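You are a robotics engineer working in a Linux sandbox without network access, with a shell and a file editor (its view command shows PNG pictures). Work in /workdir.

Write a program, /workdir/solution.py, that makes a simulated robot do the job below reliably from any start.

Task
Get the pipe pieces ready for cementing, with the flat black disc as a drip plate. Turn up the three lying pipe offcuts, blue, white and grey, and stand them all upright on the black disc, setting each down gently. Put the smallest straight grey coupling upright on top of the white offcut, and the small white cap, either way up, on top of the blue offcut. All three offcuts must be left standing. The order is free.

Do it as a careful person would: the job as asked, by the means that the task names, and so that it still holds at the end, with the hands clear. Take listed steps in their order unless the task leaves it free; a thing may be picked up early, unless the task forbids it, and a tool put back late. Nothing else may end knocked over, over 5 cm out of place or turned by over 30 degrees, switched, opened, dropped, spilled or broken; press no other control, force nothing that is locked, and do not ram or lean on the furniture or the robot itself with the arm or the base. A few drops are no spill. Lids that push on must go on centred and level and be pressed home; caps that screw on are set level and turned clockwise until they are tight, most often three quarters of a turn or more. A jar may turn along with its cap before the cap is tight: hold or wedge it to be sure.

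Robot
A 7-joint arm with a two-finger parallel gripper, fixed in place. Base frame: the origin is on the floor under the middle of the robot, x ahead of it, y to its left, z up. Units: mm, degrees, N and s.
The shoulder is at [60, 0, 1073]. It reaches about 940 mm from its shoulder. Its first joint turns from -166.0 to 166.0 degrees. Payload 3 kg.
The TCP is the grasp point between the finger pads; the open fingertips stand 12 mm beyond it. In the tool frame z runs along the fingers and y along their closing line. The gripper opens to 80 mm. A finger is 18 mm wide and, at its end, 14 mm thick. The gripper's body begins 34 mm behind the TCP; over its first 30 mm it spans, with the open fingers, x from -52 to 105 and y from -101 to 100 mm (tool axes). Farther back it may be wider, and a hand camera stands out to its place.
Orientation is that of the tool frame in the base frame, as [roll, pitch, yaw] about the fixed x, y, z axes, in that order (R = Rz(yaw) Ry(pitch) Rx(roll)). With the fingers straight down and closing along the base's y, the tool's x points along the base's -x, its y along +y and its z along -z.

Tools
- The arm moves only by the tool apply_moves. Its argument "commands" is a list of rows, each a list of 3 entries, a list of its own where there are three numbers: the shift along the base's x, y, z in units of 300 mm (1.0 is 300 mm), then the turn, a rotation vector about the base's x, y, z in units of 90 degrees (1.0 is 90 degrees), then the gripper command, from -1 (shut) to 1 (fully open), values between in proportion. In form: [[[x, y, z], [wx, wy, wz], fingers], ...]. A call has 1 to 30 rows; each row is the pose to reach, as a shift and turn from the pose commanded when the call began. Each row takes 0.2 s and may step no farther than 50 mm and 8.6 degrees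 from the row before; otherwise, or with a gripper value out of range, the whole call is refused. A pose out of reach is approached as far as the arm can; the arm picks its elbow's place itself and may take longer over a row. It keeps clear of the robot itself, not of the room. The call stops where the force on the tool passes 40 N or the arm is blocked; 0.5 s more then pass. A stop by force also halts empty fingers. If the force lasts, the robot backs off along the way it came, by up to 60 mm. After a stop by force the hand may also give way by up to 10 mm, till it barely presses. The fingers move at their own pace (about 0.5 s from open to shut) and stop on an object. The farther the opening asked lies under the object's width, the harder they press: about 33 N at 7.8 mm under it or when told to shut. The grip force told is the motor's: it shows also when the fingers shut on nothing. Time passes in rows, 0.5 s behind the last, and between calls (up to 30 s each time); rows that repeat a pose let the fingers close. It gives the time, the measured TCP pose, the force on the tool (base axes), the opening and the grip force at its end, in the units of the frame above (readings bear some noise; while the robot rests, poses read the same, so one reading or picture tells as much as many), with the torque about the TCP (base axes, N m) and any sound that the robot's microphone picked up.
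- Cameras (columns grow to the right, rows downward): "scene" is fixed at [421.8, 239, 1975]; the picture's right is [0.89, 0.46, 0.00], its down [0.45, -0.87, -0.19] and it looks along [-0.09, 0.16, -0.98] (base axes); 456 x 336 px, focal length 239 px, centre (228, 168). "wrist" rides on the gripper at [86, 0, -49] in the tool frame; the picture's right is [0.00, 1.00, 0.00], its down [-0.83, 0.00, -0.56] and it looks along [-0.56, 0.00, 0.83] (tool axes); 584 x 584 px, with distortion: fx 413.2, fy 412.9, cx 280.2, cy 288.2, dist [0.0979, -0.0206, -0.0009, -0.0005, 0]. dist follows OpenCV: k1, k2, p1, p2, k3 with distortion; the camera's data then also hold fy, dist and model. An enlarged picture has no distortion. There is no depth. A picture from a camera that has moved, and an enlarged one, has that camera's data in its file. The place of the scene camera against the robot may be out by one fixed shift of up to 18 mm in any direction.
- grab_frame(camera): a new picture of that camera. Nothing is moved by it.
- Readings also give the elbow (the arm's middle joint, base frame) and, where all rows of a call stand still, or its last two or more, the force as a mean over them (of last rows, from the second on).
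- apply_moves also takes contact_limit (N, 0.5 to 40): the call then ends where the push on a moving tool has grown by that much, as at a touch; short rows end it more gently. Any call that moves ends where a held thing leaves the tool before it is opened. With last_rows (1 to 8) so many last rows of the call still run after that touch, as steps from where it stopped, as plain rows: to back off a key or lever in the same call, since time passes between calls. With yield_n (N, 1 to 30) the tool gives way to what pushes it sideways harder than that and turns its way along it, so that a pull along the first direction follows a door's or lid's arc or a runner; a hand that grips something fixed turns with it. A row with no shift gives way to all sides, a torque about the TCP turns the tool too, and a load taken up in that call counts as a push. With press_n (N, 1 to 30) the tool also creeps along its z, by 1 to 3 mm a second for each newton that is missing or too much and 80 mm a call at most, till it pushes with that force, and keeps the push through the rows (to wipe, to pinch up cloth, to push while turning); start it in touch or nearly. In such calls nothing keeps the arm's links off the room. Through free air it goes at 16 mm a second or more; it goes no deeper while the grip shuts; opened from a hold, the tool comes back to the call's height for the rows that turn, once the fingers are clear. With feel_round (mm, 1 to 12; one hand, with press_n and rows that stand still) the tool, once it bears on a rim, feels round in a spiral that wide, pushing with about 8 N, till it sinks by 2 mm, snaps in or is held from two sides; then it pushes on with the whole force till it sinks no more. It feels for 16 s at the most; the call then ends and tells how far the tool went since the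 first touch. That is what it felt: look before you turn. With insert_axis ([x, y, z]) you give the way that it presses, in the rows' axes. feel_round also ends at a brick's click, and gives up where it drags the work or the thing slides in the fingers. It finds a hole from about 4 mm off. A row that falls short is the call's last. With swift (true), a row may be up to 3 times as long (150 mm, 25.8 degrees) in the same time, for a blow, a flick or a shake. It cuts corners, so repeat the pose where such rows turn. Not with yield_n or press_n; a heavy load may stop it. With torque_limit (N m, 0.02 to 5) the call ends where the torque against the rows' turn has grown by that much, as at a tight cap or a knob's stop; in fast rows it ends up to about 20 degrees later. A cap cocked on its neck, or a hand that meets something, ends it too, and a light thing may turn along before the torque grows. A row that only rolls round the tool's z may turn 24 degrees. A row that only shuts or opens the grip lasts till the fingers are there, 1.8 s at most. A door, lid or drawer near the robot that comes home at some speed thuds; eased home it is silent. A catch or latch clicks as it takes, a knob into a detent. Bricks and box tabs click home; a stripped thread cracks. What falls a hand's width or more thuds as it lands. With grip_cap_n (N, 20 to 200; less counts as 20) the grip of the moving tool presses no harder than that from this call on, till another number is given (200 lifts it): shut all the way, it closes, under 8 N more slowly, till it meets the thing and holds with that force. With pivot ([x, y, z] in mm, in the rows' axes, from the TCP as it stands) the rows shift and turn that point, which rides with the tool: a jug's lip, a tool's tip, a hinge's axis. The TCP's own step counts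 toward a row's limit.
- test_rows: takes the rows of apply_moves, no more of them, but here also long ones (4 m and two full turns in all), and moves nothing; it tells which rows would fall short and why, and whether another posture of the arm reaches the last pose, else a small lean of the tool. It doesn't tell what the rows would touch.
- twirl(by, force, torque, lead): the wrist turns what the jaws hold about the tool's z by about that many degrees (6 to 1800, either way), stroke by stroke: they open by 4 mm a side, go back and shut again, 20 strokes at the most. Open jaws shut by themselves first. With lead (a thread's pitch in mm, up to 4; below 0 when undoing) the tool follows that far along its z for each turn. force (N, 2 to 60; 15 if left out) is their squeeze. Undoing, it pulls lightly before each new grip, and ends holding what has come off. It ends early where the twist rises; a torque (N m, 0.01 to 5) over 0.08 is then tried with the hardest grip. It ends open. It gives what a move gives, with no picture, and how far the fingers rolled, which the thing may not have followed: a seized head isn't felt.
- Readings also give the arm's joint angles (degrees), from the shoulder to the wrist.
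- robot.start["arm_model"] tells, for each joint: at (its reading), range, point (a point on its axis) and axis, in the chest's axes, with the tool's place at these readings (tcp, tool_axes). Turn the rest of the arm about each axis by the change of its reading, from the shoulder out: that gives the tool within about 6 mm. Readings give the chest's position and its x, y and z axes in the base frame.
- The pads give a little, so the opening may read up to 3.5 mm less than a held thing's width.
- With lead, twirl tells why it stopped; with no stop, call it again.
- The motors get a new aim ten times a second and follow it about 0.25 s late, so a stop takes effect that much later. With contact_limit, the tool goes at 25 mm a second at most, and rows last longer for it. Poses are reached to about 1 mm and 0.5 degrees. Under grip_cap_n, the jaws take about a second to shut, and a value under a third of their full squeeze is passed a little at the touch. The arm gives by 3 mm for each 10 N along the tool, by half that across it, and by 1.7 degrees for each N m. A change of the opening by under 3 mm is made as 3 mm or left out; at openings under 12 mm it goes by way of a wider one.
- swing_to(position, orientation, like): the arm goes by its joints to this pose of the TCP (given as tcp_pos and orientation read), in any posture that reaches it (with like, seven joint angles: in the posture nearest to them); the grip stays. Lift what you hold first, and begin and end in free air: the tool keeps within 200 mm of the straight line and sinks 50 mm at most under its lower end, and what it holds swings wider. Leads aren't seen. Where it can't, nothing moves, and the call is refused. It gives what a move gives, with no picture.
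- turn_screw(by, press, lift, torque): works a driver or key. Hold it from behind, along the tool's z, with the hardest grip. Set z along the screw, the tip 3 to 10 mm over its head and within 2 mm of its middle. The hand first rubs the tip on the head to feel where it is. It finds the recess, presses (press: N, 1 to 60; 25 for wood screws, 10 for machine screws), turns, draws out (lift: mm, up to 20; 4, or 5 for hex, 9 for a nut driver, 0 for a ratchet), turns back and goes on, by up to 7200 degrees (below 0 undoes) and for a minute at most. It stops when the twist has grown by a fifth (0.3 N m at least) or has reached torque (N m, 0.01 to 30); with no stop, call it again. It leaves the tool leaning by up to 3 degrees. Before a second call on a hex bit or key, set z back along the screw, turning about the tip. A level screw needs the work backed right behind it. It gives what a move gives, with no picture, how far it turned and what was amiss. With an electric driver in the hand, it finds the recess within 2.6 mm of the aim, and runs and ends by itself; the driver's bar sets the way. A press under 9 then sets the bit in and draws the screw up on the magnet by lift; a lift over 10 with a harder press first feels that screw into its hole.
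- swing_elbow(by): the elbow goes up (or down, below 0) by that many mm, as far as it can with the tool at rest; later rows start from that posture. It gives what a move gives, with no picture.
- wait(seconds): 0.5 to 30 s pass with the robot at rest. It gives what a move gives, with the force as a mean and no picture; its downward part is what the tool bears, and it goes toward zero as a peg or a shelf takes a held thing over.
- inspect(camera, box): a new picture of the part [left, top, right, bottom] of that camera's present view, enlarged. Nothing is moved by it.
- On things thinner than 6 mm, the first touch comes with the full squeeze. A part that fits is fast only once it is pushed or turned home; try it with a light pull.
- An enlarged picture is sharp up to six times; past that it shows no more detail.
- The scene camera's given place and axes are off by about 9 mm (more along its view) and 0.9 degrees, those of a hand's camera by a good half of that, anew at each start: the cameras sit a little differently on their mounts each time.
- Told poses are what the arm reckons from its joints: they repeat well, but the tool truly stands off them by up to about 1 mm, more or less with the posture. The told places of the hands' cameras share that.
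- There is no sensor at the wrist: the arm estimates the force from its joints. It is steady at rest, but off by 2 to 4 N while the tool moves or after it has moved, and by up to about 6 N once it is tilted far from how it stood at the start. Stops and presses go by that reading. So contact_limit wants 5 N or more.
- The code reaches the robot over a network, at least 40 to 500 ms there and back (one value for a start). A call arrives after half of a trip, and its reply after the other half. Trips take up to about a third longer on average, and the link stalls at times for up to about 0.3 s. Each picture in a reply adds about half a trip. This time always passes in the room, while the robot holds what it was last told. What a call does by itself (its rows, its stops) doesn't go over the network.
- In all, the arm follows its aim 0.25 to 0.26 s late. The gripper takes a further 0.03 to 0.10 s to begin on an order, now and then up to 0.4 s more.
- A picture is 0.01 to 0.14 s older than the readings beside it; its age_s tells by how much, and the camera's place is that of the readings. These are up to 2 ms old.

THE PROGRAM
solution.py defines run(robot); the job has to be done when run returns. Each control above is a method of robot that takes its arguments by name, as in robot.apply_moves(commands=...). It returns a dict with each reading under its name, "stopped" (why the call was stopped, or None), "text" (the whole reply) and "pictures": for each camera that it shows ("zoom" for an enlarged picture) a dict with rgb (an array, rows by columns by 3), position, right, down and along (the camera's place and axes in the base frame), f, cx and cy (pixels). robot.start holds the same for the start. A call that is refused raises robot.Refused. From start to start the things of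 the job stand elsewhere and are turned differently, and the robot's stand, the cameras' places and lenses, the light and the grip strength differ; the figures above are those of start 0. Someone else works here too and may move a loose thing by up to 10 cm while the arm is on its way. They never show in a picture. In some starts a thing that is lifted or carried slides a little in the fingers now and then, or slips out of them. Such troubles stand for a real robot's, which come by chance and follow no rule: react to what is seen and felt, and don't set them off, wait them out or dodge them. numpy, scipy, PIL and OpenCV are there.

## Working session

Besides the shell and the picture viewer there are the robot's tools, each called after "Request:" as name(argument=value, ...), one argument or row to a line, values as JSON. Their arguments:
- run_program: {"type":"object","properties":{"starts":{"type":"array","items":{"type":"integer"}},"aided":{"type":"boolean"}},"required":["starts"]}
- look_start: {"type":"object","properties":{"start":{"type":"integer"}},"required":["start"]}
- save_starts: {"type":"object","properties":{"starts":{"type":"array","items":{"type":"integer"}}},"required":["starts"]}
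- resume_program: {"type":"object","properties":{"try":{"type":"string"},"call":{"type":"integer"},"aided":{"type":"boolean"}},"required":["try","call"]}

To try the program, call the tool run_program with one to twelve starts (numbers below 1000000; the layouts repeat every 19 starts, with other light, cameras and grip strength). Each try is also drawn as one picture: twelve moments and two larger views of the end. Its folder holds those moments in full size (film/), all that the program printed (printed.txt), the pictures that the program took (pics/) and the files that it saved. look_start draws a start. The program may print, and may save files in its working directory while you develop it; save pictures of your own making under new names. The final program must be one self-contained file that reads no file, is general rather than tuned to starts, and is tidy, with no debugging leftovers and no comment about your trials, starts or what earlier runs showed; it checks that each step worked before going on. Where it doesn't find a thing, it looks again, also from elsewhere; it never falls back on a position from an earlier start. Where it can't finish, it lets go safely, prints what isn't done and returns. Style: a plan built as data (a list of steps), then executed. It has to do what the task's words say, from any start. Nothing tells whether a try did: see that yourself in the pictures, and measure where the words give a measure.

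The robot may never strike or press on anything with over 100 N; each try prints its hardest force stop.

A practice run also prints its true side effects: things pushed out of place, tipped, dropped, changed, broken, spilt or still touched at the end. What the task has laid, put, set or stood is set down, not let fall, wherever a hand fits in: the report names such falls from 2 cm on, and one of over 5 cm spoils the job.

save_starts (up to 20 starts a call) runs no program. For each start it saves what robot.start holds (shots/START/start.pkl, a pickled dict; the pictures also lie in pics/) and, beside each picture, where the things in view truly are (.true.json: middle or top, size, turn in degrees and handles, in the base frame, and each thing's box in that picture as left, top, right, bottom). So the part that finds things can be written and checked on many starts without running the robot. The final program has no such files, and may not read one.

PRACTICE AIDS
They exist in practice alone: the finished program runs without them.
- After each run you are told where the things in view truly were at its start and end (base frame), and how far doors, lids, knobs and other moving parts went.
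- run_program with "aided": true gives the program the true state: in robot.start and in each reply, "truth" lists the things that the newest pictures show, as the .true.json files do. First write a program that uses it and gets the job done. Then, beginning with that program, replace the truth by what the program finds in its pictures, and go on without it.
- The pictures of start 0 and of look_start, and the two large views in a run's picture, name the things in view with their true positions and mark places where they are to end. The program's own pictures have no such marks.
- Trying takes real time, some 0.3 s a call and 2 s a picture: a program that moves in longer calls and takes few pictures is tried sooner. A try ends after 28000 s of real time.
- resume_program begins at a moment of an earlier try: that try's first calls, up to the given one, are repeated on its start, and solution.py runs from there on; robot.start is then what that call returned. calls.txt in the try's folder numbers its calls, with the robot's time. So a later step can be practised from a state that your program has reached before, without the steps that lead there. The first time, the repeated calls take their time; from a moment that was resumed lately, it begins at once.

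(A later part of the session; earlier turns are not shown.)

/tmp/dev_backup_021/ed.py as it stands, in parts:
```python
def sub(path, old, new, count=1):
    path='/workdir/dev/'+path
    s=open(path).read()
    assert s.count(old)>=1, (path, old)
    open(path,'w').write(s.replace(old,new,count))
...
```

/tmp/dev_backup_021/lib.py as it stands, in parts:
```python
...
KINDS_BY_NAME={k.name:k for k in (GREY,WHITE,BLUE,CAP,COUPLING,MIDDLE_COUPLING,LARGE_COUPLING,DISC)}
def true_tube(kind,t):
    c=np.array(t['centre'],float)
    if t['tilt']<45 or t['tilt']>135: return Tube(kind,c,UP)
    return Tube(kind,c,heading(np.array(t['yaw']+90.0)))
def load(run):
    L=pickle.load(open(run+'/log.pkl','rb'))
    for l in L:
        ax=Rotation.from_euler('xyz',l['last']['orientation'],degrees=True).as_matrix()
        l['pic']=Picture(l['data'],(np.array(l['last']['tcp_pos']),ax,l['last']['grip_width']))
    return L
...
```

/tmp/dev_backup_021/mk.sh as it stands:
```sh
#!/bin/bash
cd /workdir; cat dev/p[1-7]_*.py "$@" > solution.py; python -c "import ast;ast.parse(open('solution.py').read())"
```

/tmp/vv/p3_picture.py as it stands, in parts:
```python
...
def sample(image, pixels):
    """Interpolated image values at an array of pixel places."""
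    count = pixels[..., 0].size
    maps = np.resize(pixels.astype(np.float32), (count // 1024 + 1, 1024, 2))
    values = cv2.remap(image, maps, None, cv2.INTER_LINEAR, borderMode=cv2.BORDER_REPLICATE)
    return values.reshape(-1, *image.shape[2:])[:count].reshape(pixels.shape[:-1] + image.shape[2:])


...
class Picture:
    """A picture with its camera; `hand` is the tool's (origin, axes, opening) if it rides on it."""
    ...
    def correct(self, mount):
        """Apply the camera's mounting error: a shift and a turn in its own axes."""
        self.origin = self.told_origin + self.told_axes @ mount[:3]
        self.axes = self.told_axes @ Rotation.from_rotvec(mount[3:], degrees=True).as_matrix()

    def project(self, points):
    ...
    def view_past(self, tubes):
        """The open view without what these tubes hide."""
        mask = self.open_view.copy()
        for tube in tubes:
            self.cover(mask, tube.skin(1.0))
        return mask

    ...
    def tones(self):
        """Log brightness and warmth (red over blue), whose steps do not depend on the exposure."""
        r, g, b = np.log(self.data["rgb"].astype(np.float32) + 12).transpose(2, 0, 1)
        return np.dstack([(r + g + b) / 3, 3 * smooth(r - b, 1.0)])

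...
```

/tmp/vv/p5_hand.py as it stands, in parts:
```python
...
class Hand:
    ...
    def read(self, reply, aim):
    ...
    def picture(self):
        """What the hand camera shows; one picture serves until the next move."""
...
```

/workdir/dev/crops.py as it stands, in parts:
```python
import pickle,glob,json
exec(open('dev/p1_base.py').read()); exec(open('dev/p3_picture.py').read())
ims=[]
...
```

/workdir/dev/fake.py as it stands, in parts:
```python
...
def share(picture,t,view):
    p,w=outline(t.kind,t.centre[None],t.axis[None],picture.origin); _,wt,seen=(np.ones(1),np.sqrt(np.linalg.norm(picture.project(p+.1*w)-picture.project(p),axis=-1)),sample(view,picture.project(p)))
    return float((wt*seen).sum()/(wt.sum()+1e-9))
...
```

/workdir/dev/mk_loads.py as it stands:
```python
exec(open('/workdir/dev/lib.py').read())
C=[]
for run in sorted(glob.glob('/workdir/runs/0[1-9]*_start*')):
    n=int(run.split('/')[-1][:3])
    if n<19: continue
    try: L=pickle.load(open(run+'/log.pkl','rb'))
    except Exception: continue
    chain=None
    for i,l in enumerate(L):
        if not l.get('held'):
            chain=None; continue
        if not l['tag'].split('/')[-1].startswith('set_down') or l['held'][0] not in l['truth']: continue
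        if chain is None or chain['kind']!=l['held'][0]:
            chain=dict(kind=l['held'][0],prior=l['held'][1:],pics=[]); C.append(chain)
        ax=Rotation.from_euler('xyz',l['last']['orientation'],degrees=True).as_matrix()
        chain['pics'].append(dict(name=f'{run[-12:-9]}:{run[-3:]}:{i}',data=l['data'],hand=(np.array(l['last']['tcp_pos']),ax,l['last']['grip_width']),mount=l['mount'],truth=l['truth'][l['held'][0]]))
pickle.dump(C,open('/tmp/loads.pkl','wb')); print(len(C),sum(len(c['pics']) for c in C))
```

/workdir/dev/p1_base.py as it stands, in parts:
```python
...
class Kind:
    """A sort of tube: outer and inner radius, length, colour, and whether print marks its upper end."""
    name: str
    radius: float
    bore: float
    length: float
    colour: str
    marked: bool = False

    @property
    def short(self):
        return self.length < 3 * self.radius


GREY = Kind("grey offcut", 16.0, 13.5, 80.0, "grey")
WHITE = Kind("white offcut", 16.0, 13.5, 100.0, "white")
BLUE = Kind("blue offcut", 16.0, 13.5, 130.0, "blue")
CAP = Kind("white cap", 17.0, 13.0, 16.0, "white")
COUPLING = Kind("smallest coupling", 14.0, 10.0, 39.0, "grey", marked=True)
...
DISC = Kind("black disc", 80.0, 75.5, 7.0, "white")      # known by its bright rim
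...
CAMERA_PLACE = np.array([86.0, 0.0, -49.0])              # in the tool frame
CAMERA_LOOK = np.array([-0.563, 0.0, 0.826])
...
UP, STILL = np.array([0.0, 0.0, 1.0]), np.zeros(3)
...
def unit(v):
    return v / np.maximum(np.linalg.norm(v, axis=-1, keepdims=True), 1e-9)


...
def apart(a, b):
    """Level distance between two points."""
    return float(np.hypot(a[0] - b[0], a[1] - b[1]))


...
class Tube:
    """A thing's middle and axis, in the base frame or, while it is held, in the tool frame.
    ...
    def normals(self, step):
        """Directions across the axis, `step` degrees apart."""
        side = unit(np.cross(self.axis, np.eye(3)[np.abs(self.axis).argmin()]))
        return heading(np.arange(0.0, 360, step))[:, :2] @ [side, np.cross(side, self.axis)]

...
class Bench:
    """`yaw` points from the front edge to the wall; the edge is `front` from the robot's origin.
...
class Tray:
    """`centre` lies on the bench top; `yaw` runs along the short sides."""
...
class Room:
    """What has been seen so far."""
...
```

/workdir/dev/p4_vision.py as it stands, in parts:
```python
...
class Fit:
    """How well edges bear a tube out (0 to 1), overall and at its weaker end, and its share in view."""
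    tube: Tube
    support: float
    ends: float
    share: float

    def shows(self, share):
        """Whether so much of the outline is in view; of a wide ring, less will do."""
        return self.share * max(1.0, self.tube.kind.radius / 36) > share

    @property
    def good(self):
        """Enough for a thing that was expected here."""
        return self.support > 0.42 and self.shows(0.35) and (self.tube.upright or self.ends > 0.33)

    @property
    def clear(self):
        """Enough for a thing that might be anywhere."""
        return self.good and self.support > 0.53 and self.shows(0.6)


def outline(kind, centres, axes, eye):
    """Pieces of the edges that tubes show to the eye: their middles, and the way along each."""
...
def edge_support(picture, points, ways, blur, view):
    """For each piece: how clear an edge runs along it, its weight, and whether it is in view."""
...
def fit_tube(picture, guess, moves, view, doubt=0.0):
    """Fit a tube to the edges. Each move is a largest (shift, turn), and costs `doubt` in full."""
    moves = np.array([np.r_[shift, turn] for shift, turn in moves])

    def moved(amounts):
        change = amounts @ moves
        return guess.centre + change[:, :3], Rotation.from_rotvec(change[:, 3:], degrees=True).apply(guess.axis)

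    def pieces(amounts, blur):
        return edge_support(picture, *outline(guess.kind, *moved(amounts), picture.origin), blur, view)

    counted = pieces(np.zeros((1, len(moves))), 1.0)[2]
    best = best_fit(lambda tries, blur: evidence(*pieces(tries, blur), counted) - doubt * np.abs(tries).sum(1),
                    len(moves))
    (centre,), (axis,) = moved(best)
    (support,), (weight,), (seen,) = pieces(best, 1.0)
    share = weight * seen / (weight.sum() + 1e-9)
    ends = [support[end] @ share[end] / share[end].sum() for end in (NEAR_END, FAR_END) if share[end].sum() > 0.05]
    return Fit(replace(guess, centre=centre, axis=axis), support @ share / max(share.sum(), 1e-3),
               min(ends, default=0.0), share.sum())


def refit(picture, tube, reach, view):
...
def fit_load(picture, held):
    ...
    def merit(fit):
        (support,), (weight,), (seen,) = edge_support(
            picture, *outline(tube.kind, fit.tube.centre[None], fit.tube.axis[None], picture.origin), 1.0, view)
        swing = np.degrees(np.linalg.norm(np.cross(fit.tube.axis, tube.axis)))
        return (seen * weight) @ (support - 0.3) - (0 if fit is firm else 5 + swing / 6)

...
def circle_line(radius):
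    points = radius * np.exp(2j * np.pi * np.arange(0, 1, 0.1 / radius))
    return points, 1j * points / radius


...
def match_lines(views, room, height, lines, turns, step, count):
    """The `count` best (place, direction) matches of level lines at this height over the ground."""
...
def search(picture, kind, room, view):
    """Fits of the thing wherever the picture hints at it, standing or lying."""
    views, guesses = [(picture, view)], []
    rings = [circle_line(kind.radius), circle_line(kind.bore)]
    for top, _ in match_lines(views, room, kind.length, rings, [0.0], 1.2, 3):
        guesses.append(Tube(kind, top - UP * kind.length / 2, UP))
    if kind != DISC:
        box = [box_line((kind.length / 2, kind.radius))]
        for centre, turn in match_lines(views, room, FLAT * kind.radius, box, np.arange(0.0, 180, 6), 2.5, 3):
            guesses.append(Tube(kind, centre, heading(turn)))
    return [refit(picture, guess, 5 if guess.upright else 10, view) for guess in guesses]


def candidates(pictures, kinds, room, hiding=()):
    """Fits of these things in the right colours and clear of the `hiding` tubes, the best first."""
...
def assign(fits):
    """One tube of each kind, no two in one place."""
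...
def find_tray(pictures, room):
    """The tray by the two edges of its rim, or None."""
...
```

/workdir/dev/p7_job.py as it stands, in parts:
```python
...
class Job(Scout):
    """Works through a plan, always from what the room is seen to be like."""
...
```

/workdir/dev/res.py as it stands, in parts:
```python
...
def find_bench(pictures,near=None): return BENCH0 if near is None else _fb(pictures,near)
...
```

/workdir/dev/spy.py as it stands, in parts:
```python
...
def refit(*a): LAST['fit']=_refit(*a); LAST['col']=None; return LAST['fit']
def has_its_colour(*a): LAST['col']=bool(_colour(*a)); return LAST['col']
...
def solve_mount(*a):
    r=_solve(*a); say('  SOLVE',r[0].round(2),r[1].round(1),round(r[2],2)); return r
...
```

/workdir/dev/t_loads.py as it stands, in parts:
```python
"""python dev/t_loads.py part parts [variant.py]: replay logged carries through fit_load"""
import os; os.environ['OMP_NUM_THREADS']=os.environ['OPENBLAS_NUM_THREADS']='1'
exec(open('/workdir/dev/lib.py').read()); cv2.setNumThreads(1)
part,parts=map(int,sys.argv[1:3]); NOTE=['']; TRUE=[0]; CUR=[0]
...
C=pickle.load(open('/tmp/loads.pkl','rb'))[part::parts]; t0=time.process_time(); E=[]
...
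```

```bash
cd /workdir; cat >> dev/lib.py <<'E'
def load_plain(run,opening=80.0):
    """pictures of an unaided run, by their number"""
    import json; from PIL import Image
    P={}
    for f in sorted(glob.glob(run+'/pics/*_wrist.json')):
        d=json.load(open(f)); d['rgb']=np.array(Image.open(f[:-4]+'png').convert('RGB'))
        cam=Rotation.from_matrix(np.c_[d['right'],d['down'],d['along']]).as_matrix()
        lk=unit(CAMERA_LOOK); inner=np.c_[[0,1,0],np.cross(lk,[0,1,0]),lk]
        ax=cam@inner.T
        P[int(f.split('/')[-1][:3])]=Picture(d,(np.array(d['position'])-ax@CAMERA_PLACE,ax,opening))
    return P
E
cat > /tmp/c1.py <<'E'
exec(open('/workdir/dev/lib.py').read())
P=load_plain('runs/039_start503'); keys=sorted(P)
room=Room(Bench(45.0,380.0)); 
pics=[P[k] for k in keys[1:8]]
room.bench=find_bench(pics); room.bench=find_bench(pics,room.bench); room.tray=find_tray(pics,room)
room.warmth=np.median([np.median(p.tones[...,1][p.open_view>0]) for p in pics]); print(room.bench,room.tray,room.warmth)
t=assign(candidates([P[keys[8]]],(CAP,),room))[CAP]; S=[]
for k in keys[9:13]:
    p=P[k]; f=fit_tube(p,t,[(18*a,Z) for a in np.eye(3)],p.open_view); S.append((p,(f.tube.centre-p.origin)@p.axes)); print(k,f.support,f.tube.centre)
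m,c,e=solve_mount(S,868.); print(m,c,e)
for p in P.values(): p.correct(m)
pickle.dump((m,room.bench.__dict__,room.tray.__dict__,room.warmth),open('/tmp/503.pkl','wb'))
SH=replace(CAP,bore=0.0)
for k in keys:
    if k<255: continue
    p=P[k]; F=[f for f in search(p,CAP,room,p.open_view) if f.support>0.35 and has_its_colour(p,f.tube,p.open_view,room.warmth)]
    for f in F:
        g=refit(p,replace(f.tube,kind=SH),5,p.open_view)
        print(k,'up' if f.tube.upright else 'ly',f.tube.centre,round(f.support,2),round(f.share,2),'| closed',g.tube.centre,round(g.support,2))
E
python /tmp/c1.py
```

```text
Bench(yaw=np.float64(45.2), front=np.float64(384.0), top=860.0, doubt=0.0, low_from=-inf) Tray(centre=array([289.48, 591.83, 860.  ]), yaw=np.float64(47.387051688625846), doubt=0.0) 0.5067671
49 0.8050285498044059 [581.03 362.05 868.63]
54 0.6737910269856386 [581.1  363.89 870.69]
65 0.7097899324294097 [569.83 364.47 870.08]
72 0.6538589162018401 [570.44 358.43 870.06]
[-4.   -4.82 -1.09 -0.01  0.16 -0.03] [575.31 362.61 869.01] 1.3341944454287658
259 ly [1136.64  136.55  876.15] 0.51 1.0 | closed [1141.64  134.37  876.15] 0.41
265 up [575.98 363.35 868.  ] 0.75 1.0 | closed [576.06 363.34 868.  ] 0.74
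274 up [575.86 362.55 868.  ] 0.73 1.0 | closed [575.96 362.55 868.  ] 0.75
295 up [668.09 340.25 868.  ] 0.51 1.0 | closed [668.13 340.24 868.  ] 0.76
295 ly [776.3  170.53 876.15] 0.61 1.0 | closed [776.68 169.98 876.15] 0.5
295 ly [812.14 160.97 876.15] 0.43 1.0 | closed [808.62 165.79 876.15] 0.49
305 up [667.73 340.67 868.  ] 0.52 1.0 | closed [667.68 340.47 868.  ] 0.77
305 ly [798.92 173.25 876.15] 0.6 1.0 | closed [800.56 171.6  876.15] 0.5
305 ly [779.41 192.29 876.15] 0.49 1.0 | closed [784.14 187.83 876.15] 0.47
311 up [667.53 341.51 868.  ] 0.55 1.0 | closed [667.52 341.12 868.  ] 0.72
321 up [667.54 340.66 868.  ] 0.51 1.0 | closed [667.58 340.56 868.  ] 0.75
321 ly [773.07 174.05 876.15] 0.61 1.0 | closed [777.22 169.05 876.15] 0.52
330 up [667.46 340.88 868.  ] 0.5 1.0 | closed [667.44 340.87 868.  ] 0.68
330 ly [773.27 179.24 876.15] 0.64 0.86 | closed [773.58 179.21 876.15] 0.55
334 up [667.56 341.11 868.  ] 0.5 1.0 | closed [667.75 340.88 868.  ] 0.71
334 up [767.58 189.42 868.  ] 0.44 0.42 | closed [767.94 188.56 868.  ] 0.55
339 up [667.32 340.76 868.  ] 0.52 1.0 | closed [667.32 340.48 868.  ] 0.7
339 up [766.79 188.52 868.  ] 0.38 0.95 | closed [768.56 188.6  868.  ] 0.47
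339 ly [776.   179.38 876.15] 0.57 0.95 | closed [776.86 179.87 876.15] 0.47
360 ly [574.96 -23.92 876.15] 0.49 0.89 | closed [574.88 -24.   876.15] 0.42
360 ly [320.68 230.3  876.15] 0.46 1.0 | closed [320.9  230.53 876.15] 0.38
360 ly [296.27 255.75 876.15] 0.49 0.87 | closed [296.54 255.6  876.15] 0.41
364 ly [533.74  -1.74 876.15] 0.36 1.0 | closed [534.01  -5.99 876.15] 0.39
397 ly [ 17.27 533.79 876.15] 0.54 1.0 | closed [ 12.96 537.69 876.15] 0.51
413 up [667.53 340.89 868.  ] 0.49 1.0 | closed [667.49 340.75 868.  ] 0.69
423 up [667.37 340.45 868.  ] 0.52 1.0 | closed [667.52 340.5  868.  ] 0.76
423 up [771.47 191.84 868.  ] 0.37 0.75 | closed [772. 191. 868.] 0.47
433 up [668.35 340.71 868.  ] 0.52 1.0 | closed [668.34 340.75 868.  ] 0.79
433 ly [793.6  176.54 876.15] 0.63 1.0 | closed [793.39 176.17 876.15] 0.53
443 up [667.24 340.91 868.  ] 0.52 1.0 | closed [667.42 340.87 868.  ] 0.72
443 up [767.5  188.92 868.  ] 0.49 0.38 | closed [767.93 188.98 868.  ] 0.55
447 up [667.33 340.88 868.  ] 0.52 1.0 | closed [667.13 340.77 868.  ] 0.7
447 up [766.73 188.56 868.  ] 0.37 1.0 | closed [768.   188.48 868.  ] 0.46
447 ly [779.85 178.91 876.15] 0.61 0.94 | closed [782.4  178.67 876.15] 0.51
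464 up [666.48 340.23 868.  ] 0.48 0.6 | closed [665.98 340.72 868.  ] 0.65
468 ly [572.91 -22.16 876.15] 0.48 0.89 | closed [572.78 -22.26 876.15] 0.41
468 ly [319.88 230.26 876.15] 0.47 1.0 | closed [320.45 230.29 876.15] 0.37
468 ly [299.01 251.88 876.15] 0.45 1.0 | closed [296.11 255.71 876.15] 0.39
513 ly [ 76.67 452.6  876.15] 0.54 1.0 | closed [ 77.22 451.95 876.15] 0.46
517 ly [111.82 804.95 876.15] 0.47 1.0 | closed [110.36 804.74 876.15] 0.48
530 up [667.48 340.53 868.  ] 0.49 1.0 | closed [667.55 340.53 868.  ] 0.68
539 up [667.33 341.03 868.  ] 0.52 1.0 | closed [667.62 340.74 868.  ] 0.76
539 ly [777.63 194.05 876.15] 0.5 1.0 | closed [782.62 189.86 876.15] 0.47
547 up [667.21 340.7  868.  ] 0.55 1.0 | closed [667.02 340.67 868.  ] 0.72
558 up [667.97 340.56 868.  ] 0.48 1.0 | closed [668.   340.49 868.  ] 0.72
577 up [658.62 251.25 868.  ] 0.47 1.0 | closed [658.64 251.48 868.  ] 0.82
577 ly [782.94 172.3  876.15] 0.61 1.0 | closed [784.57 171.58 876.15] 0.49
587 up [658.02 251.5  868.  ] 0.53 1.0 | closed [657.76 251.71 868.  ] 0.81
587 ly [782.1  172.62 876.15] 0.59 1.0 | closed [787.1  169.59 876.15] 0.48
596 up [658.05 252.14 868.  ] 0.51 1.0 | closed [658.13 252.1  868.  ] 0.71
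596 ly [813.71  51.06 876.15] 0.66 1.0 | closed [811.02  53.04 876.15] 0.56
600 up [658.22 252.11 868.  ] 0.51 1.0 | closed [658.14 251.95 868.  ] 0.73
600 ly [781.17 179.27 876.15] 0.55 1.0 | closed [786.17 178.62 876.15] 0.44
604 up [658.34 252.48 868.  ] 0.55 1.0 | closed [658.28 252.43 868.  ] 0.77
615 up [658.69 251.44 868.  ] 0.49 1.0 | closed [658.68 251.61 868.  ] 0.74
661 ly [767.68 189.7  876.15] 0.55 1.0 | closed [768.73 188.33 876.15] 0.47
665 ly [771.98 188.66 876.15] 0.45 1.0 | closed [771.31 188.79 876.15] 0.44
```

```bash
cd /workdir; cat dev/ed.py; cat > /tmp/e1.py <<'E'
exec(open('/workdir/dev/ed.py').read())
sub('p1_base','''    """A sort of tube: outer and inner radius, length, colour, and whether print marks its upper end."""''',
'''    """A sort of tube; print may mark its upper end, and one end may be closed."""''')
sub('p1_base','''    marked: bool = False

''','''    marked: bool = False
    capped: bool = False

''')
sub('p1_base','CAP = Kind("white cap", 17.0, 13.0, 16.0, "white")','CAP = Kind("white cap", 17.0, 13.0, 16.0, "white", capped=True)')
E
grep -n "fit_tube\|def \|Fit(" dev/p4_vision.py | head -40; grep -ln "Fit(" dev/*.py; cat dev/t_col.py dev/t_false.py
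```

```text
def sub(path, old, new, count=1):
    path='/workdir/dev/'+path
    s=open(path).read()
    assert s.count(old)>=1, (path, old)
    open(path,'w').write(s.replace(old,new,count))
def between(path, a, b, new):
    path='/workdir/dev/'+path
    s=open(path).read(); i=s.index(a); j=s.index(b,i) if b else len(s)
    open(path,'w').write(s[:i]+new+s[j:])
14:    def shows(self, share):
19:    def good(self):
24:    def clear(self):
29:def outline(kind, centres, axes, eye):
54:def edge_support(picture, points, ways, blur, view):
66:def evidence(support, weight, seen, counted=1.0):
72:def best_fit(judge, count):
84:def fit_tube(picture, guess, moves, view, doubt=0.0):
88:    def moved(amounts):
92:    def pieces(amounts, blur):
102:    return Fit(replace(guess, centre=centre, axis=axis), support @ share / max(share.sum(), 1e-3),
106:def refit(picture, tube, reach, view):
109:    return fit_tube(picture, tube, moves + [(STILL, 8 * UP)] * (not tube.upright), view)
112:def has_its_colour(picture, tube, view, bench_warmth):
131:def fit_load(picture, held):
137:    def fit_near(shift, slide, aside, turn, doubt):
140:        return fit_tube(picture, replace(tube, centre=tube.centre + shift), moves + [swing], view, doubt)
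142:    def merit(fit):
155:def print_side(picture, tube, view):
168:def solve_mount(sightings, height):
170:    def errors(x):
185:def edge_map(views, area, step):
197:def circle_line(radius):
202:def polygon_line(corners):
209:def box_line(half):
213:def match_lines(views, room, height, lines, turns, step, count):
237:def search(picture, kind, room, view):
250:def candidates(pictures, kinds, room, hiding=()):
262:def assign(fits):
271:def find_elbows(pictures, room):
287:def find_tray(pictures, room):
293:        def judge(tries, blur):
dev/fake.py
dev/p4_vision.py
exec(open('dev/lib.py').read())
rows=[]
for run in sys.argv[1:]:
    L=calibrated(run)
    bw=np.median([np.median(l['pic'].tones[:400],(0,1)) for l in L if l['tag']=='survey'],0); print(run,' bench',bw)
    for l in L:
        p=l['pic']; T=truths(l)
        for k,t in T.items():
            if l['held'] and l['held'][0]==k.name or k==DISC: continue
            if np.linalg.norm(t.centre-p.origin)>520 or (t.centre-p.origin)@p.axes[:,2]<60: continue
            if np.degrees(np.arccos(unit(p.origin-t.top)[2]))>55: continue
            view=p.view_past([o for o in T.values() if o is not t and o.kind!=DISC and (k==DISC or np.linalg.norm(o.centre-p.origin)<np.linalg.norm(t.centre-p.origin))])
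            f=refit(p,t,3,view)
            if f.share<.7 or f.support<.5: continue
            f=f.tube
            if t.upright: pts=f.top+(k.radius+k.bore)/2*heading(np.arange(0,360,15.))
            else: pts=np.linspace(f.foot,f.top,12)[1:-1]+unit(p.origin-f.centre)*k.radius*.9
            px=p.project(pts); m=sample(view,px)>.5
            if m.sum()<4: continue
            c=np.median(sample(p.tones,px)[m],0)
            rows.append((k.colour,c[0],c[0]-np.median(p.tones[:400,:,0]),c[1]-bw[1],c[1],k.name,l['tag'],run))
for col in ('white','grey','blue'):
    v=np.array([r[1:5] for r in rows if r[0]==col]); print(col,len(v)); print(np.percentile(v,[0,2,10,50,90,98,100],axis=0).T)
print(sorted([(round(float(r[1]),2),)+r[5:] for r in rows if r[0]=='white'])[:6]); print(sorted([(round(float(r[1]),2),)+r[5:] for r in rows if r[0]=='grey'])[-6:])
exec(open('dev/lib.py').read())
ims=[]
for mode,run in (('raw','runs/010_start1'),('cal','runs/010_start1'),('cal','runs/010_start3'),('cal','runs/010_start0')):
    L=calibrated(run) if mode=='cal' else load(run)
    S=[l for l in L if l['tag']=='survey']; P=[l['pic'] for l in S]
    tr=S[-1]['truth']['tray']; yaw=(tr['yaw']-3+180)%360; yaw=yaw-360*(yaw>180)
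    b=find_bench(P,Bench(yaw,np.array(tr['centre'])@heading(yaw)-240)); room=Room(b); room.tray=find_tray(P,room)
    room.warmth=np.median([np.median(p.tones[:400,:,1]) for p in P]); T=truths(S[-1])
    for p in P:
        for f in candidates([p],KINDS,room):
            if f.clear and apart(f.tube.centre,T[f.tube.kind].centre)>15 and (f.support>.555):
                im=draw(p,[f.tube],3); u,v=(p.project(f.tube.centre)*3).astype(int); im=np.pad(im,((200,200),(200,200),(0,0)))[v:v+400,u:u+400].copy()
                cv2.putText(im,f"{mode} {f.tube.kind.name} {f.support:.2f} {f.ends:.2f}",(5,25),0,.7,(0,255,255),2); ims.append(im)
print(len(ims)); sheet(ims[:30],6,250)
```

```bash
cd /workdir; cat > /tmp/c2.py <<'E'
import os; os.environ['OMP_NUM_THREADS']=os.environ['OPENBLAS_NUM_THREADS']='1'
exec(open('/workdir/dev/lib.py').read()); cv2.setNumThreads(1)
SH=replace(CAP,bore=0.0)
def spread(picture,tube,view):
    end = min((tube.top, tube.foot), key=lambda end: np.linalg.norm(end - picture.origin))
    pixels = picture.project(end + np.linspace(0.2, 0.9, 8)[:, None, None] * tube.kind.radius * tube.normals(20))
    b = sample(picture.tones[..., 0], pixels)[sample(view, pixels) > 0.99]
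    return (b.std(),len(b)) if len(b) else (9,0)
P=load_plain('runs/039_start503'); m=pickle.load(open('/tmp/503.pkl','rb'))[0]
for k,p in P.items():
    p.correct(m)
    c=(667.5,340.7,868.) if 290<=k<=558 else (658.2,252,868.) if 577<=k<=615 else (793,101,1005.) if k>=643 else None
    if c is None: continue
    t=Tube(SH,np.array(c),UP)
    if not p.shows(p.project(t.centre[None]))[0] or (t.centre-p.origin)@p.axes[:,2]<50: continue
    f=refit(p,t,5,p.open_view); print(k,round(f.support,2),np.round(spread(p,f.tube,p.open_view),3),int(np.linalg.norm(t.centre-p.origin)))
R=[]
for run in sorted(glob.glob('/workdir/runs/03[2-6]_start*')):
    try: L=load(run)
    except Exception: continue
    for i,l in enumerate(L):
        if CAP.name not in l['truth'] or not np.any(l['mount']): continue
        p=l['pic']; p.correct(l['mount']); tr=l['truth'][CAP.name]; t=true_tube(SH,tr)
        if not p.shows(p.project(t.centre[None]))[0] or (t.centre-p.origin)@p.axes[:,2]<50: continue
        f=refit(p,t,4,p.open_view)
        if f.support>0.5: R.append((round(spread(p,f.tube,p.open_view)[0],3),round(f.support,2),tr['tilt'],run[-12:],i,l['tag'][-20:]))
R.sort(); print(len(R)); 
for r in R[:40]: print(r)
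print(np.percentile([r[0] for r in R if r[2]<30],[0,1,5,50,95]))
E
python /tmp/c2.py
```

```text
290 0.74 [  0.03 144.  ] 405
295 0.76 [  0.04 144.  ] 281
305 0.77 [  0.03 144.  ] 282
311 0.72 [  0.03 144.  ] 441
321 0.75 [  0.05 144.  ] 259
330 0.68 [  0.04 144.  ] 257
334 0.71 [  0.03 144.  ] 293
339 0.7 [  0.02 144.  ] 376
343 0.65 [  0.03 132.  ] 391
347 0.68 [  0.02 134.  ] 424
355 0.67 [  0.01 102.  ] 424
413 0.69 [  0.03 144.  ] 257
423 0.76 [  0.04 144.  ] 258
433 0.8 [  0.04 144.  ] 420
443 0.72 [  0.03 144.  ] 293
447 0.7 [  0.04 144.  ] 376
451 0.66 [  0.03 137.  ] 391
460 0.67 [  0.03 136.  ] 424
530 0.68 [  0.03 144.  ] 257
539 0.76 [  0.04 144.  ] 258
547 0.72 [  0.02 144.  ] 420
558 0.72 [  0.04 144.  ] 173
577 0.82 [  0.03 144.  ] 276
587 0.81 [  0.03 144.  ] 276
596 0.71 [  0.02 144.  ] 258
600 0.73 [  0.02 144.  ] 259
604 0.77 [  0.03 144.  ] 426
615 0.74 [  0.03 144.  ] 172
643 0.64 [  0.06 144.  ] 259
653 0.58 [  0.06 144.  ] 255
661 0.75 [  0.05 144.  ] 420
665 0.76 [  0.06 144.  ] 259
319
(np.float32(0.116), np.float64(0.8), 2, '033_start381', 54, 'et_down white offcut')
(np.float32(0.18), np.float64(0.6), 0, '035_start411', 65, 'up smallest coupling')
(np.float32(0.183), np.float64(0.54), 0, '036_start432', 19, 'find white offcut')
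(np.float32(0.207), np.float64(0.53), 0, '033_start381', 46, 'set_down blue offcut')
(np.float32(0.232), np.float64(0.53), 0, '034_start402', 45, 'set_down blue offcut')
(np.float32(0.237), np.float64(0.5), 0, '034_start402', 44, 'set_down blue offcut')
(np.float32(0.238), np.float64(0.58), 1, '036_start434', 103, 'set_down blue offcut')
(np.float32(0.24), np.float64(0.54), 0, '034_start404', 38, 'set_down blue offcut')
(np.float32(0.242), np.float64(0.54), 0, '034_start401', 61, 'set_down blue offcut')
(np.float32(0.242), np.float64(0.61), 2, '036_start426', 51, 'set_down blue offcut')
(np.float32(0.247), np.float64(0.56), 0, '036_start418', 44, 'set_down blue offcut')
(np.float32(0.248), np.float64(0.52), 1, '033_start390', 47, 'set_down blue offcut')
(np.float32(0.249), np.float64(0.55), 2, '036_start426', 50, 'set_down blue offcut')
(np.float32(0.249), np.float64(0.61), 0, '033_start389', 36, 'set_down blue offcut')
(np.float32(0.252), np.float64(0.55), 0, '034_start400', 39, 'set_down blue offcut')
(np.float32(0.253), np.float64(0.52), 0, '033_start395', 39, 'set_down blue offcut')
(np.float32(0.254), np.float64(0.53), 0, '034_start404', 39, 'set_down blue offcut')
(np.float32(0.254), np.float64(0.62), 0, '033_start391', 39, 'set_down blue offcut')
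(np.float32(0.255), np.float64(0.5), 0, '036_start432', 79, 'set_down blue offcut')
(np.float32(0.256), np.float64(0.55), 0, '034_start403', 45, 'set_down blue offcut')
(np.float32(0.256), np.float64(0.55), 0, '036_start432', 84, 'set_down blue offcut')
(np.float32(0.257), np.float64(0.51), 0, '033_start394', 39, 'set_down blue offcut')
(np.float32(0.257), np.float64(0.51), 1, '033_start389', 37, 'set_down blue offcut')
(np.float32(0.257), np.float64(0.55), 1, '036_start424', 40, 'set_down blue offcut')
(np.float32(0.257), np.float64(0.58), 0, '036_start432', 85, 'set_down blue offcut')
(np.float32(0.257), np.float64(0.59), 0, '033_start394', 40, 'set_down blue offcut')
(np.float32(0.259), np.float64(0.51), 0, '033_start389', 26, 'set_down black disc')
(np.float32(0.259), np.float64(0.58), 0, '033_start391', 38, 'set_down blue offcut')
(np.float32(0.26), np.float64(0.57), 1, '036_start424', 41, 'set_down blue offcut')
(np.float32(0.261), np.float64(0.61), 0, '034_start405', 38, 'set_down blue offcut')
(np.float32(0.262), np.float64(0.53), 0, '036_start434', 102, 'set_down blue offcut')
(np.float32(0.264), np.float64(0.56), 0, '036_start418', 45, 'set_down blue offcut')
(np.float32(0.264), np.float64(0.57), 0, '034_start405', 37, 'set_down blue offcut')
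(np.float32(0.271), np.float64(0.54), 0, '034_start400', 38, 'set_down blue offcut')
(np.float32(0.273), np.float64(0.61), 0, '033_start381', 48, 'set_down blue offcut')
(np.float32(0.274), np.float64(0.57), 0, '034_start403', 46, 'set_down blue offcut')
(np.float32(0.276), np.float64(0.52), 0, '036_start430', 46, 'set_down blue offcut')
(np.float32(0.277), np.float64(0.61), 0, '033_start394', 38, 'set_down blue offcut')
(np.float32(0.278), np.float64(0.58), 0, '033_start381', 47, 'set_down blue offcut')
(np.float32(0.278), np.float64(0.6), 0, '036_start426', 49, 'set_down blue offcut')
[0.12 0.21 0.25 0.41 0.46]
```

```bash
cd /workdir; cat > /tmp/e1.py <<'E'
exec(open('/workdir/dev/ed.py').read())
sub('p1_base.py','''    """A sort of tube: outer and inner radius, length, colour, and whether print marks its upper end."""''',
'''    """A sort of tube by its outer and inner radius; print may mark its upper end, and one end may be closed."""''')
sub('p1_base.py','''    marked: bool = False

''','''    marked: bool = False
    capped: bool = False

''')
sub('p1_base.py','CAP = Kind("white cap", 17.0, 13.0, 16.0, "white")','CAP = Kind("white cap", 17.0, 13.0, 16.0, "white", capped=True)')
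V='p4_vision.py'
sub(V,'''    """How well edges bear a tube out (0 to 1), overall and at its weaker end, and its share in view."""
    tube: Tube
    support: float
    ends: float
    share: float
''','''    """How well edges bear a tube out (0 to 1), overall and at its weaker end, and its share in view.

    `proof` grows with the length of outline that is borne out, and so compares fits of unlike shares.
    """
    tube: Tube
    support: float
    ends: float
    share: float
    proof: float = 0.0
''')
sub(V,'''def fit_tube(picture, guess, moves, view, doubt=0.0):
    """Fit a tube to the edges. Each move is a largest (shift, turn), and costs `doubt` in full."""
''','''def fit_outline(picture, guess, moves, view, doubt):
    """Fit a tube's outline to the edges. Each move is a largest (shift, turn), and costs `doubt` in full."""
''')
sub(V,'''               min(ends, default=0.0), share.sum())

''','''               min(ends, default=0.0), share.sum(), (seen * weight) @ (support - 0.3))


def end_is_blank(picture, tube, view):
    """Whether the end that the tube turns to the camera is evenly bright."""
    end = min((tube.top, tube.foot), key=lambda point: np.linalg.norm(point - picture.origin))
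    pixels = picture.project(end + np.linspace(0.2, 0.9, 8)[:, None, None] * tube.kind.radius * tube.normals(20))
    brightness = sample(picture.tones[..., 0], pixels)[sample(view, pixels) > 0.99]
    return len(brightness) > 40 and brightness.std() < 0.13


def fit_tube(picture, guess, moves, view, doubt=0.0):
    """Fit a tube, leaving its bore out where it shows a closed end."""
    if guess.kind.capped:
        fit = fit_outline(picture, replace(guess, kind=replace(guess.kind, bore=0.0)), moves, view, doubt)
        if end_is_blank(picture, fit.tube, view):
            return replace(fit, tube=replace(fit.tube, kind=guess.kind))
    return fit_outline(picture, guess, moves, view, doubt)

''')
sub(V,'''        (support,), (weight,), (seen,) = edge_support(
            picture, *outline(tube.kind, fit.tube.centre[None], fit.tube.axis[None], picture.origin), 1.0, view)
''','')
sub(V,'''        return (seen * weight) @ (support - 0.3) - (0''','''        return fit.proof - (0''')
sub(V,'''    rings = [circle_line(kind.radius), circle_line(kind.bore)]
    for top, _ in match_lines(views, room, kind.length, rings, [0.0], 1.2, 3):
        guesses.append(Tube(kind, top - UP * kind.length / 2, UP))
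''','''    rings = [circle_line(kind.radius), circle_line(kind.bore)]
    for lines in [rings] + [rings[:1]] * kind.capped:
        for top, _ in match_lines(views, room, kind.length, lines, [0.0], 1.2, 3):
            guesses.append(Tube(kind, top - UP * kind.length / 2, UP))
''')
E
python /tmp/e1.py; dev/mk.sh; python /tmp/c1.py | grep -v " ly " | cut -d'|' -f1
```

```text
built
Bench(yaw=np.float64(45.2), front=np.float64(384.0), top=860.0, doubt=0.0, low_from=-inf) Tray(centre=array([289.48, 591.83, 860.  ]), yaw=np.float64(47.387051688625846), doubt=0.0) 0.5067671
49 0.8050285498044059 [581.03 362.05 868.63]
54 0.6737910269856386 [581.1  363.89 870.69]
65 0.7097899324294097 [569.83 364.47 870.08]
72 0.6538589162018401 [570.44 358.43 870.06]
[-4.   -4.82 -1.09 -0.01  0.16 -0.03] [575.31 362.61 869.01] 1.3341944454287658
259 up [777.08 188.89 868.  ] 0.49 1.0 
265 up [575.98 363.35 868.  ] 0.75 1.0 
265 up [575.98 363.35 868.  ] 0.75 1.0 
274 up [575.86 362.55 868.  ] 0.73 1.0 
274 up [575.86 362.55 868.  ] 0.73 1.0 
290 up [668.61 339.95 868.  ] 0.74 1.0 
295 up [668.16 340.28 868.  ] 0.76 1.0 
295 up [668.16 340.28 868.  ] 0.76 1.0 
305 up [667.67 340.45 868.  ] 0.77 1.0 
305 up [667.61 340.5  868.  ] 0.77 1.0 
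311 up [667.48 341.15 868.  ] 0.72 1.0 
311 up [667.48 341.15 868.  ] 0.72 1.0 
321 up [667.59 340.58 868.  ] 0.75 1.0 
321 up [667.57 340.6  868.  ] 0.75 1.0 
330 up [667.39 340.87 868.  ] 0.68 1.0 
330 up [667.41 340.88 868.  ] 0.68 1.0 
334 up [667.85 340.9  868.  ] 0.71 1.0 
334 up [767.58 189.42 868.  ] 0.44 0.42 
334 up [667.76 340.88 868.  ] 0.71 1.0 
334 up [767.58 189.42 868.  ] 0.44 0.42 
339 up [667.26 340.52 868.  ] 0.7 1.0 
339 up [766.79 188.52 868.  ] 0.38 0.95 
339 up [667.31 340.45 868.  ] 0.7 1.0 
339 up [768.69 188.54 868.  ] 0.47 0.89 
351 up [660.29 342.15 868.  ] 0.35 0.39 
413 up [667.44 340.73 868.  ] 0.69 1.0 
413 up [667.49 340.72 868.  ] 0.69 1.0 
423 up [667.54 340.5  868.  ] 0.76 1.0 
423 up [771.47 191.84 868.  ] 0.37 0.75 
423 up [667.53 340.5  868.  ] 0.76 1.0 
423 up [771.74 191.08 868.  ] 0.38 0.74 
433 up [668.45 340.66 868.  ] 0.8 1.0 
433 up [668.5  340.63 868.  ] 0.8 1.0 
433 up [771.43 190.48 868.  ] 0.41 1.0 
443 up [667.41 340.85 868.  ] 0.72 1.0 
443 up [767.5  188.92 868.  ] 0.49 0.38 
443 up [667.39 340.81 868.  ] 0.72 1.0 
443 up [767.5  188.92 868.  ] 0.49 0.38 
447 up [667.14 340.81 868.  ] 0.7 1.0 
447 up [768.54 188.7  868.  ] 0.47 0.93 
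447 up [667.11 340.78 868.  ] 0.7 1.0 
447 up [768.65 188.71 868.  ] 0.46 0.93 
455 up [661.13 342.78 868.  ] 0.38 0.38 
464 up [665.91 340.79 868.  ] 0.65 0.62 
464 up [665.93 340.77 868.  ] 0.65 0.62 
530 up [667.55 340.53 868.  ] 0.68 1.0 
530 up [667.55 340.53 868.  ] 0.68 1.0 
539 up [667.56 340.81 868.  ] 0.76 1.0 
539 up [667.6  340.76 868.  ] 0.76 1.0 
547 up [667.  340.6 868. ] 0.72 1.0 
547 up [667.08 340.73 868.  ] 0.72 1.0 
558 up [668.   340.46 868.  ] 0.72 1.0 
558 up [668.   340.46 868.  ] 0.72 1.0 
573 up [658.87 251.6  868.  ] 0.75 1.0 
577 up [658.66 251.51 868.  ] 0.82 1.0 
577 up [658.64 251.46 868.  ] 0.82 1.0 
587 up [657.89 251.63 868.  ] 0.81 1.0 
587 up [657.87 251.65 868.  ] 0.81 1.0 
587 up [771.53 188.03 868.  ] 0.36 1.0 
596 up [658.1 252.1 868. ] 0.71 1.0 
596 up [658.11 252.11 868.  ] 0.71 1.0 
600 up [658.14 251.96 868.  ] 0.73 1.0 
600 up [658.17 251.96 868.  ] 0.73 1.0 
604 up [658.3  252.41 868.  ] 0.77 1.0 
604 up [658.28 252.43 868.  ] 0.77 1.0 
615 up [658.65 251.59 868.  ] 0.74 1.0 
615 up [658.67 251.61 868.  ] 0.74 1.0 
661 up [773.33 188.76 868.  ] 0.55 1.0 
665 up [773.22 189.2  868.  ] 0.42 1.0 
```

```bash
cd /workdir; cat > dev/t_capreg.py <<'E'
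"""python dev/t_capreg.py part parts: true and false cap candidates in logged pictures"""
import os; os.environ['OMP_NUM_THREADS']=os.environ['OPENBLAS_NUM_THREADS']='1'
exec(open('/workdir/dev/lib.py').read()); cv2.setNumThreads(1)
part,parts=map(int,sys.argv[1:3]); OUT=[]
for run in sorted(glob.glob('/workdir/runs/03[2-6]_start*'))[part::parts]:
    try: L=load(run)
    except Exception: continue
    r=next((l['room'] for l in L[::-1] if l['room']['tray']),None)
    if r is None: continue
    room=Room(Bench(**r['bench'])); room.tray=Tray(**r['tray']); room.warmth=r['warmth']
    for i,l in enumerate(L):
        if l['held'] or CAP.name not in l['truth'] and i>8 or (i>8 and i%3) or i>150: continue
        p=l['pic']; p.correct(l['mount']); tr=L[max(i,8)]['truth'][CAP.name]
        hiding=[] if i<8 else [Tube(KINDS_BY_NAME[n],c,a) for n,c,a in l['room']['tubes'] if n not in (CAP.name,DISC.name)]
        for f in candidates([p],(CAP,),room,hiding):
            if f.clear:
                blank=end_is_blank(p,f.tube,p.view_past(hiding))
                OUT.append((run[-12:],i,apart(f.tube.centre,tr['centre'])<16 and f.tube.upright==(tr['tilt']<45 or tr['tilt']>135),bool(f.tube.upright),bool(blank),round(float(f.support),2),pk if 0 else (f.tube.centre,f.tube.axis)))
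pickle.dump(OUT,open(f'/tmp/capreg{part}.pkl','wb'))
E
(python dev/t_capreg.py 0 2 & python dev/t_capreg.py 1 2; wait); python - <<'E'
import pickle,numpy as np
O=pickle.load(open('/tmp/capreg0.pkl','rb'))+pickle.load(open('/tmp/capreg1.pkl','rb'))
for true in (True,False):
  for up in (True,False):
    for blank in (True,False):
      s=sorted([o for o in O if (o[2],o[3],o[4])==(true,up,blank)],key=lambda o:-o[5])
      print('true' if true else 'false','up' if up else 'lying','blank' if blank else 'open',len(s),np.percentile([o[5] for o in s],[0,10,50,90,100]).round(2) if s else '',[(o[0],o[1],o[5]) for o in s[:4]] if not true else '')
E
```

```text
true up blank 0  
true up open 378 [0.53 0.62 0.72 0.79 0.83] 
true lying blank 0  
true lying open 0  
false up blank 0  []
false up open 21 [0.55 0.57 0.71 0.79 0.81] [('034_start402', 5, 0.81), ('034_start402', 5, 0.81), ('034_start403', 5, 0.79), ('034_start403', 5, 0.79)]
false lying blank 2 [0.55 0.55 0.57 0.59 0.59] [('033_start389', 27, 0.59), ('036_start418', 2, 0.55)]
false lying open 2 [0.55 0.56 0.59 0.62 0.63] [('033_start389', 27, 0.63), ('036_start418', 2, 0.55)]
```

```bash
cd /workdir; cat > /tmp/c3.py <<'E'
exec(open('/workdir/dev/lib.py').read())
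O=pickle.load(open('/tmp/capreg0.pkl','rb'))+pickle.load(open('/tmp/capreg1.pkl','rb'))
seen=set(); C={}
for o in O:
    if not o[2] and (o[0],o[1],o[3]) not in seen:
        seen.add((o[0],o[1],o[3]))
        L=C.get(o[0]) or C.setdefault(o[0],pickle.load(open('runs/'+o[0]+'/log.pkl','rb')))
        l=L[max(o[1],8)]; d={n:round(apart(o[6][0],t['centre'])) for n,t in l['truth'].items()}; n=min(d,key=d.get)
        print(o[:6],'mount set' if np.any(L[o[1]]['mount']) else 'uncalibrated','| cap off',d[CAP.name],'| nearest',n,d[n],L[o[1]]['tag'][-20:])
E
python /tmp/c3.py; ls /tmp/loads.pkl || python dev/mk_loads.py; (python dev/t_loads.py 0 2 | tail -1 & python dev/t_loads.py 1 2 | tail -1; wait)
```

```text
('034_start402', 1, False, True, False, 0.76) uncalibrated | cap off 98 | nearest white offcut 87 survey
('034_start402', 4, False, True, False, 0.71) uncalibrated | cap off 95 | nearest white offcut 90 urvey/find white cap
('034_start402', 5, False, True, False, 0.81) uncalibrated | cap off 95 | nearest white offcut 89 survey/calibrate
('033_start389', 27, False, False, False, 0.63) mount set | cap off 275 | nearest white offcut 50 set_down black disc
('034_start403', 0, False, True, False, 0.75) uncalibrated | cap off 101 | nearest blue offcut 58 survey
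('034_start403', 1, False, True, False, 0.71) uncalibrated | cap off 102 | nearest blue offcut 54 survey
('034_start403', 4, False, True, False, 0.67) uncalibrated | cap off 100 | nearest blue offcut 56 urvey/find white cap
('034_start403', 5, False, True, False, 0.79) uncalibrated | cap off 100 | nearest blue offcut 56 survey/calibrate
('034_start403', 6, False, True, False, 0.62) mount set | cap off 100 | nearest blue offcut 55 survey/calibrate
('034_start403', 7, False, True, False, 0.73) mount set | cap off 93 | nearest blue offcut 53 survey/calibrate
('034_start405', 27, False, True, False, 0.58) mount set | cap off 770 | nearest tray 285 set_down black disc
('036_start418', 2, False, False, False, 0.55) uncalibrated | cap off 109 | nearest blue offcut 79 survey
/tmp/loads.pkl
n 394 median 1.18 >3 17 >4 9 >8 3 dt>3 4 cpu 276
n 406 median 1.15 >3 22 >4 12 >8 9 dt>3 15 cpu 286
```

```bash
cd /workdir; grep -n -m2 "TRUTH moved" runs/034_start402/moves.txt runs/034_start403/moves.txt; cat dev/res.py; cat dev/mk.sh
```

```text
runs/034_start402/moves.txt:18:  TRUTH moved white cap [480.0, 207.0, 868.0] -> [492.0, 160.0, 868.0] 0
runs/034_start402/moves.txt:20:  TRUTH moved white cap [492.0, 160.0, 868.0] -> [505.0, 112.0, 868.0] 0
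runs/034_start403/moves.txt:26:  TRUTH moved white cap [598.0, 112.0, 868.0] -> [632.0, 200.0, 868.0] 0
runs/034_start403/moves.txt:106:  TRUTH moved grey offcut [703.0, 503.0, 907.0] -> [700.0, 500.0, 907.0] 178
# dev only: resume in mid-job with an empty hand (needs spy.py, aided). BENCH0 is set per try.
_fb=find_bench
def find_bench(pictures,near=None): return BENCH0 if near is None else _fb(pictures,near)
_survey2=Job.survey
def survey(s):
    _survey2(s); room=s.room
    for k in (GREY,WHITE,BLUE):
        t=SPY.truth.get(k.name)
        if t and min(t['tilt'],180-t['tilt'])<10: room.tubes[k]=Tube(k,np.array(t['centre'],float),UP)
    if COUPLING in room.tubes: room.tubes[COUPLING]=replace(room.tubes[COUPLING],way=0)
Job.survey=survey
_ct=Hand.change_posture
def change_posture(s,j):
    say('  SWING from',s.joints,'to',j.round()); _ct(s,j)
Hand.change_posture=change_posture
#!/bin/bash
cd /workdir; cat dev/p[1-7]_*.py "$@" > solution.py; mkdir -p /tmp/imp; cd /tmp/imp; python -c "import runpy;runpy.run_path('/workdir/solution.py')['run']" && echo built
```

```bash
cd /workdir; cat > dev/res2.py <<'E'
# dev only: resume with everything but the cap in place (needs spy.py, aided)
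_fb=find_bench
def find_bench(pictures,near=None): return Bench(45.2,384.0) if near is None else _fb(pictures,near)
_survey2=Job.survey
def survey(s):
    _survey2(s); room=s.room
    for k in (GREY,WHITE,BLUE,COUPLING):
        room.tubes[k]=Tube(k,np.array(SPY.truth[k.name]['centre'],float),UP,int(k==COUPLING))
Job.survey=survey
E
dev/mk.sh dev/spy.py dev/res2.py
```

```text
built
```

Request:
resume_program(
  try="039_start503",
  call=254,
  aided=true,
)

```text
start 503: the program ran to its end; ended at 521 s after 61 calls; force stops 0; side effects: none; picture: runs/040_start503/film.png
truly, at the start (base frame, mm): pipe offcut middle [438.0, 283.0, 875.0], turned -45.0 degrees; reactor disc middle [805.0, 151.0, 863.0], turned 18.0 degrees; pipe coupling middle [163.0, 659.0, 884.0], turned -136.0 degrees; pipe offcut middle [566.0, 170.0, 875.0], turned -45.0 degrees; pipe offcut middle [668.0, 32.0, 875.0], turned -45.0 degrees; end cap middle [575.0, 363.0, 868.0], turned -31.0 degrees
truly, at the end (base frame, mm): 
Stopped early: KeyError('grey offcut').
Not done: the grey offcut is not seen standing on the black disc.
Not done: the white offcut is not seen standing on the black disc.
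Not done: the blue offcut is not seen standing on the black disc.
Not done: the smallest coupling is not seen standing on the white offcut.
Not done: the white cap is not seen standing on the blue offcut.
robot time 520.3 pictures 12
```

```bash
cd /workdir; grep -v "^     " runs/040_start503/moves.txt | cut -c1-330; python - <<'E'
s=open('/workdir/dev/res2.py').read()
s=s.replace("""    for k in (GREY,WHITE,BLUE,COUPLING):
        room.tubes[k]=Tube(k,np.array(SPY.truth[k.name]['centre'],float),UP,int(k==COUPLING))
""","""    for k,c in ((GREY,(834,156,907)),(WHITE,(775,186,917)),(BLUE,(791,103,932)),(COUPLING,(776,185,987))):
        room.tubes[k]=Tube(k,np.array(c,float),UP,int(k==COUPLING))
    room.tubes.setdefault(DISC,Tube(DISC,np.array([805.,151.,863.5]),UP))
""")
open('/workdir/dev/res2.py','w').write(s)
E
dev/mk.sh dev/spy.py dev/res2.py
```

```text
> 0 survey
  PIC 0 survey
  PIC 1 survey
  PIC 2 survey
  PIC 3 survey
  PIC 4 survey
  PIC 5 survey
  PIC 6 survey
> 457.6 survey/find white cap
  PIC 7 survey/find white cap
  SIGHT white cap strict YES s=0.69 e=0.66 sh=1.00 col=True shift=[-0.5  9.2  0. ] 
> 475.6 survey/calibrate
  PIC 8 survey/calibrate
  SOLVE [-0.    0.   -0.25 -0.   -0.    0.  ] [672.6 338.3 868. ] 0.03
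  PIC 9 survey/calibrate
  SOLVE [-4.82 -2.79 -1.62  0.28  0.38 -0.02] [668.  340.3 867.6] 1.05
  PIC 10 survey/calibrate
  SOLVE [-3.59 -4.1  -1.76  0.23 -0.01  0.01] [666.9 340.9 867.2] 1.45
  PIC 11 survey/calibrate
  SOLVE [-3.68 -4.27 -1.7   0.18  0.01 -0.  ] [666.9 340.9 867.1] 1.48
  MOUNT [-3.68 -4.27 -1.7   0.18  0.01 -0.  ]
  ROOM Bench(yaw=np.float64(44.800000000000004), front=np.float64(380.0), top=860.0, doubt=10.0, low_from=np.float64(15.250765266863851)) Tray(centre=array([281.6662773 , 594.33462843, 860.        ]), yaw=np.float64(48.052689732564865), doubt=0.0) {'black disc': [804.4, 151.5, 863.5], 'grey offcut': [833.9, 156.8, 900.0], 'large
END 520.3
built
```

Request:
resume_program(
  try="039_start503",
  call=254,
  aided=true,
)

```text
start 503: the program ran to its end; ended at 610 s after 98 calls; force stops 0; side effects: none; picture: runs/041_start503/film.png
truly, at the start (base frame, mm): pipe offcut middle [438.0, 283.0, 875.0], turned -45.0 degrees; reactor disc middle [805.0, 151.0, 863.0], turned 18.0 degrees; pipe coupling middle [163.0, 659.0, 884.0], turned -136.0 degrees; pipe offcut middle [566.0, 170.0, 875.0], turned -45.0 degrees; pipe offcut middle [668.0, 32.0, 875.0], turned -45.0 degrees; end cap middle [575.0, 363.0, 868.0], turned -31.0 degrees
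truly, at the end (base frame, mm): pipe offcut middle [775.0, 186.0, 917.0], turned 128.0 degrees; reactor disc middle [805.0, 151.0, 863.0], turned 18.0 degrees; pipe coupling middle [776.0, 185.0, 987.0], turned 119.0 degrees; pipe offcut middle [834.0, 156.0, 907.0], turned -7.0 degrees; pipe offcut middle [791.0, 103.0, 932.0], turned 28.0 degrees; end cap middle [792.0, 101.0, 1005.0], turned -85.0 degrees; small parts bin middle [845.0, 392.0, 1230.0], turned -135.0 degrees; flare nut middle [767.0, 470.0, 1214.0], turned 101.0 degrees; small parts bin middle [767.0, 470.0, 1230.0], turned -135.0 degrees; cable gland middle [689.0, 548.0, 1219.0], turned 168.0 degrees; small parts bin middle [689.0, 548.0, 1230.0], turned -135.0 degrees
robot time 609.1 pictures 19
```

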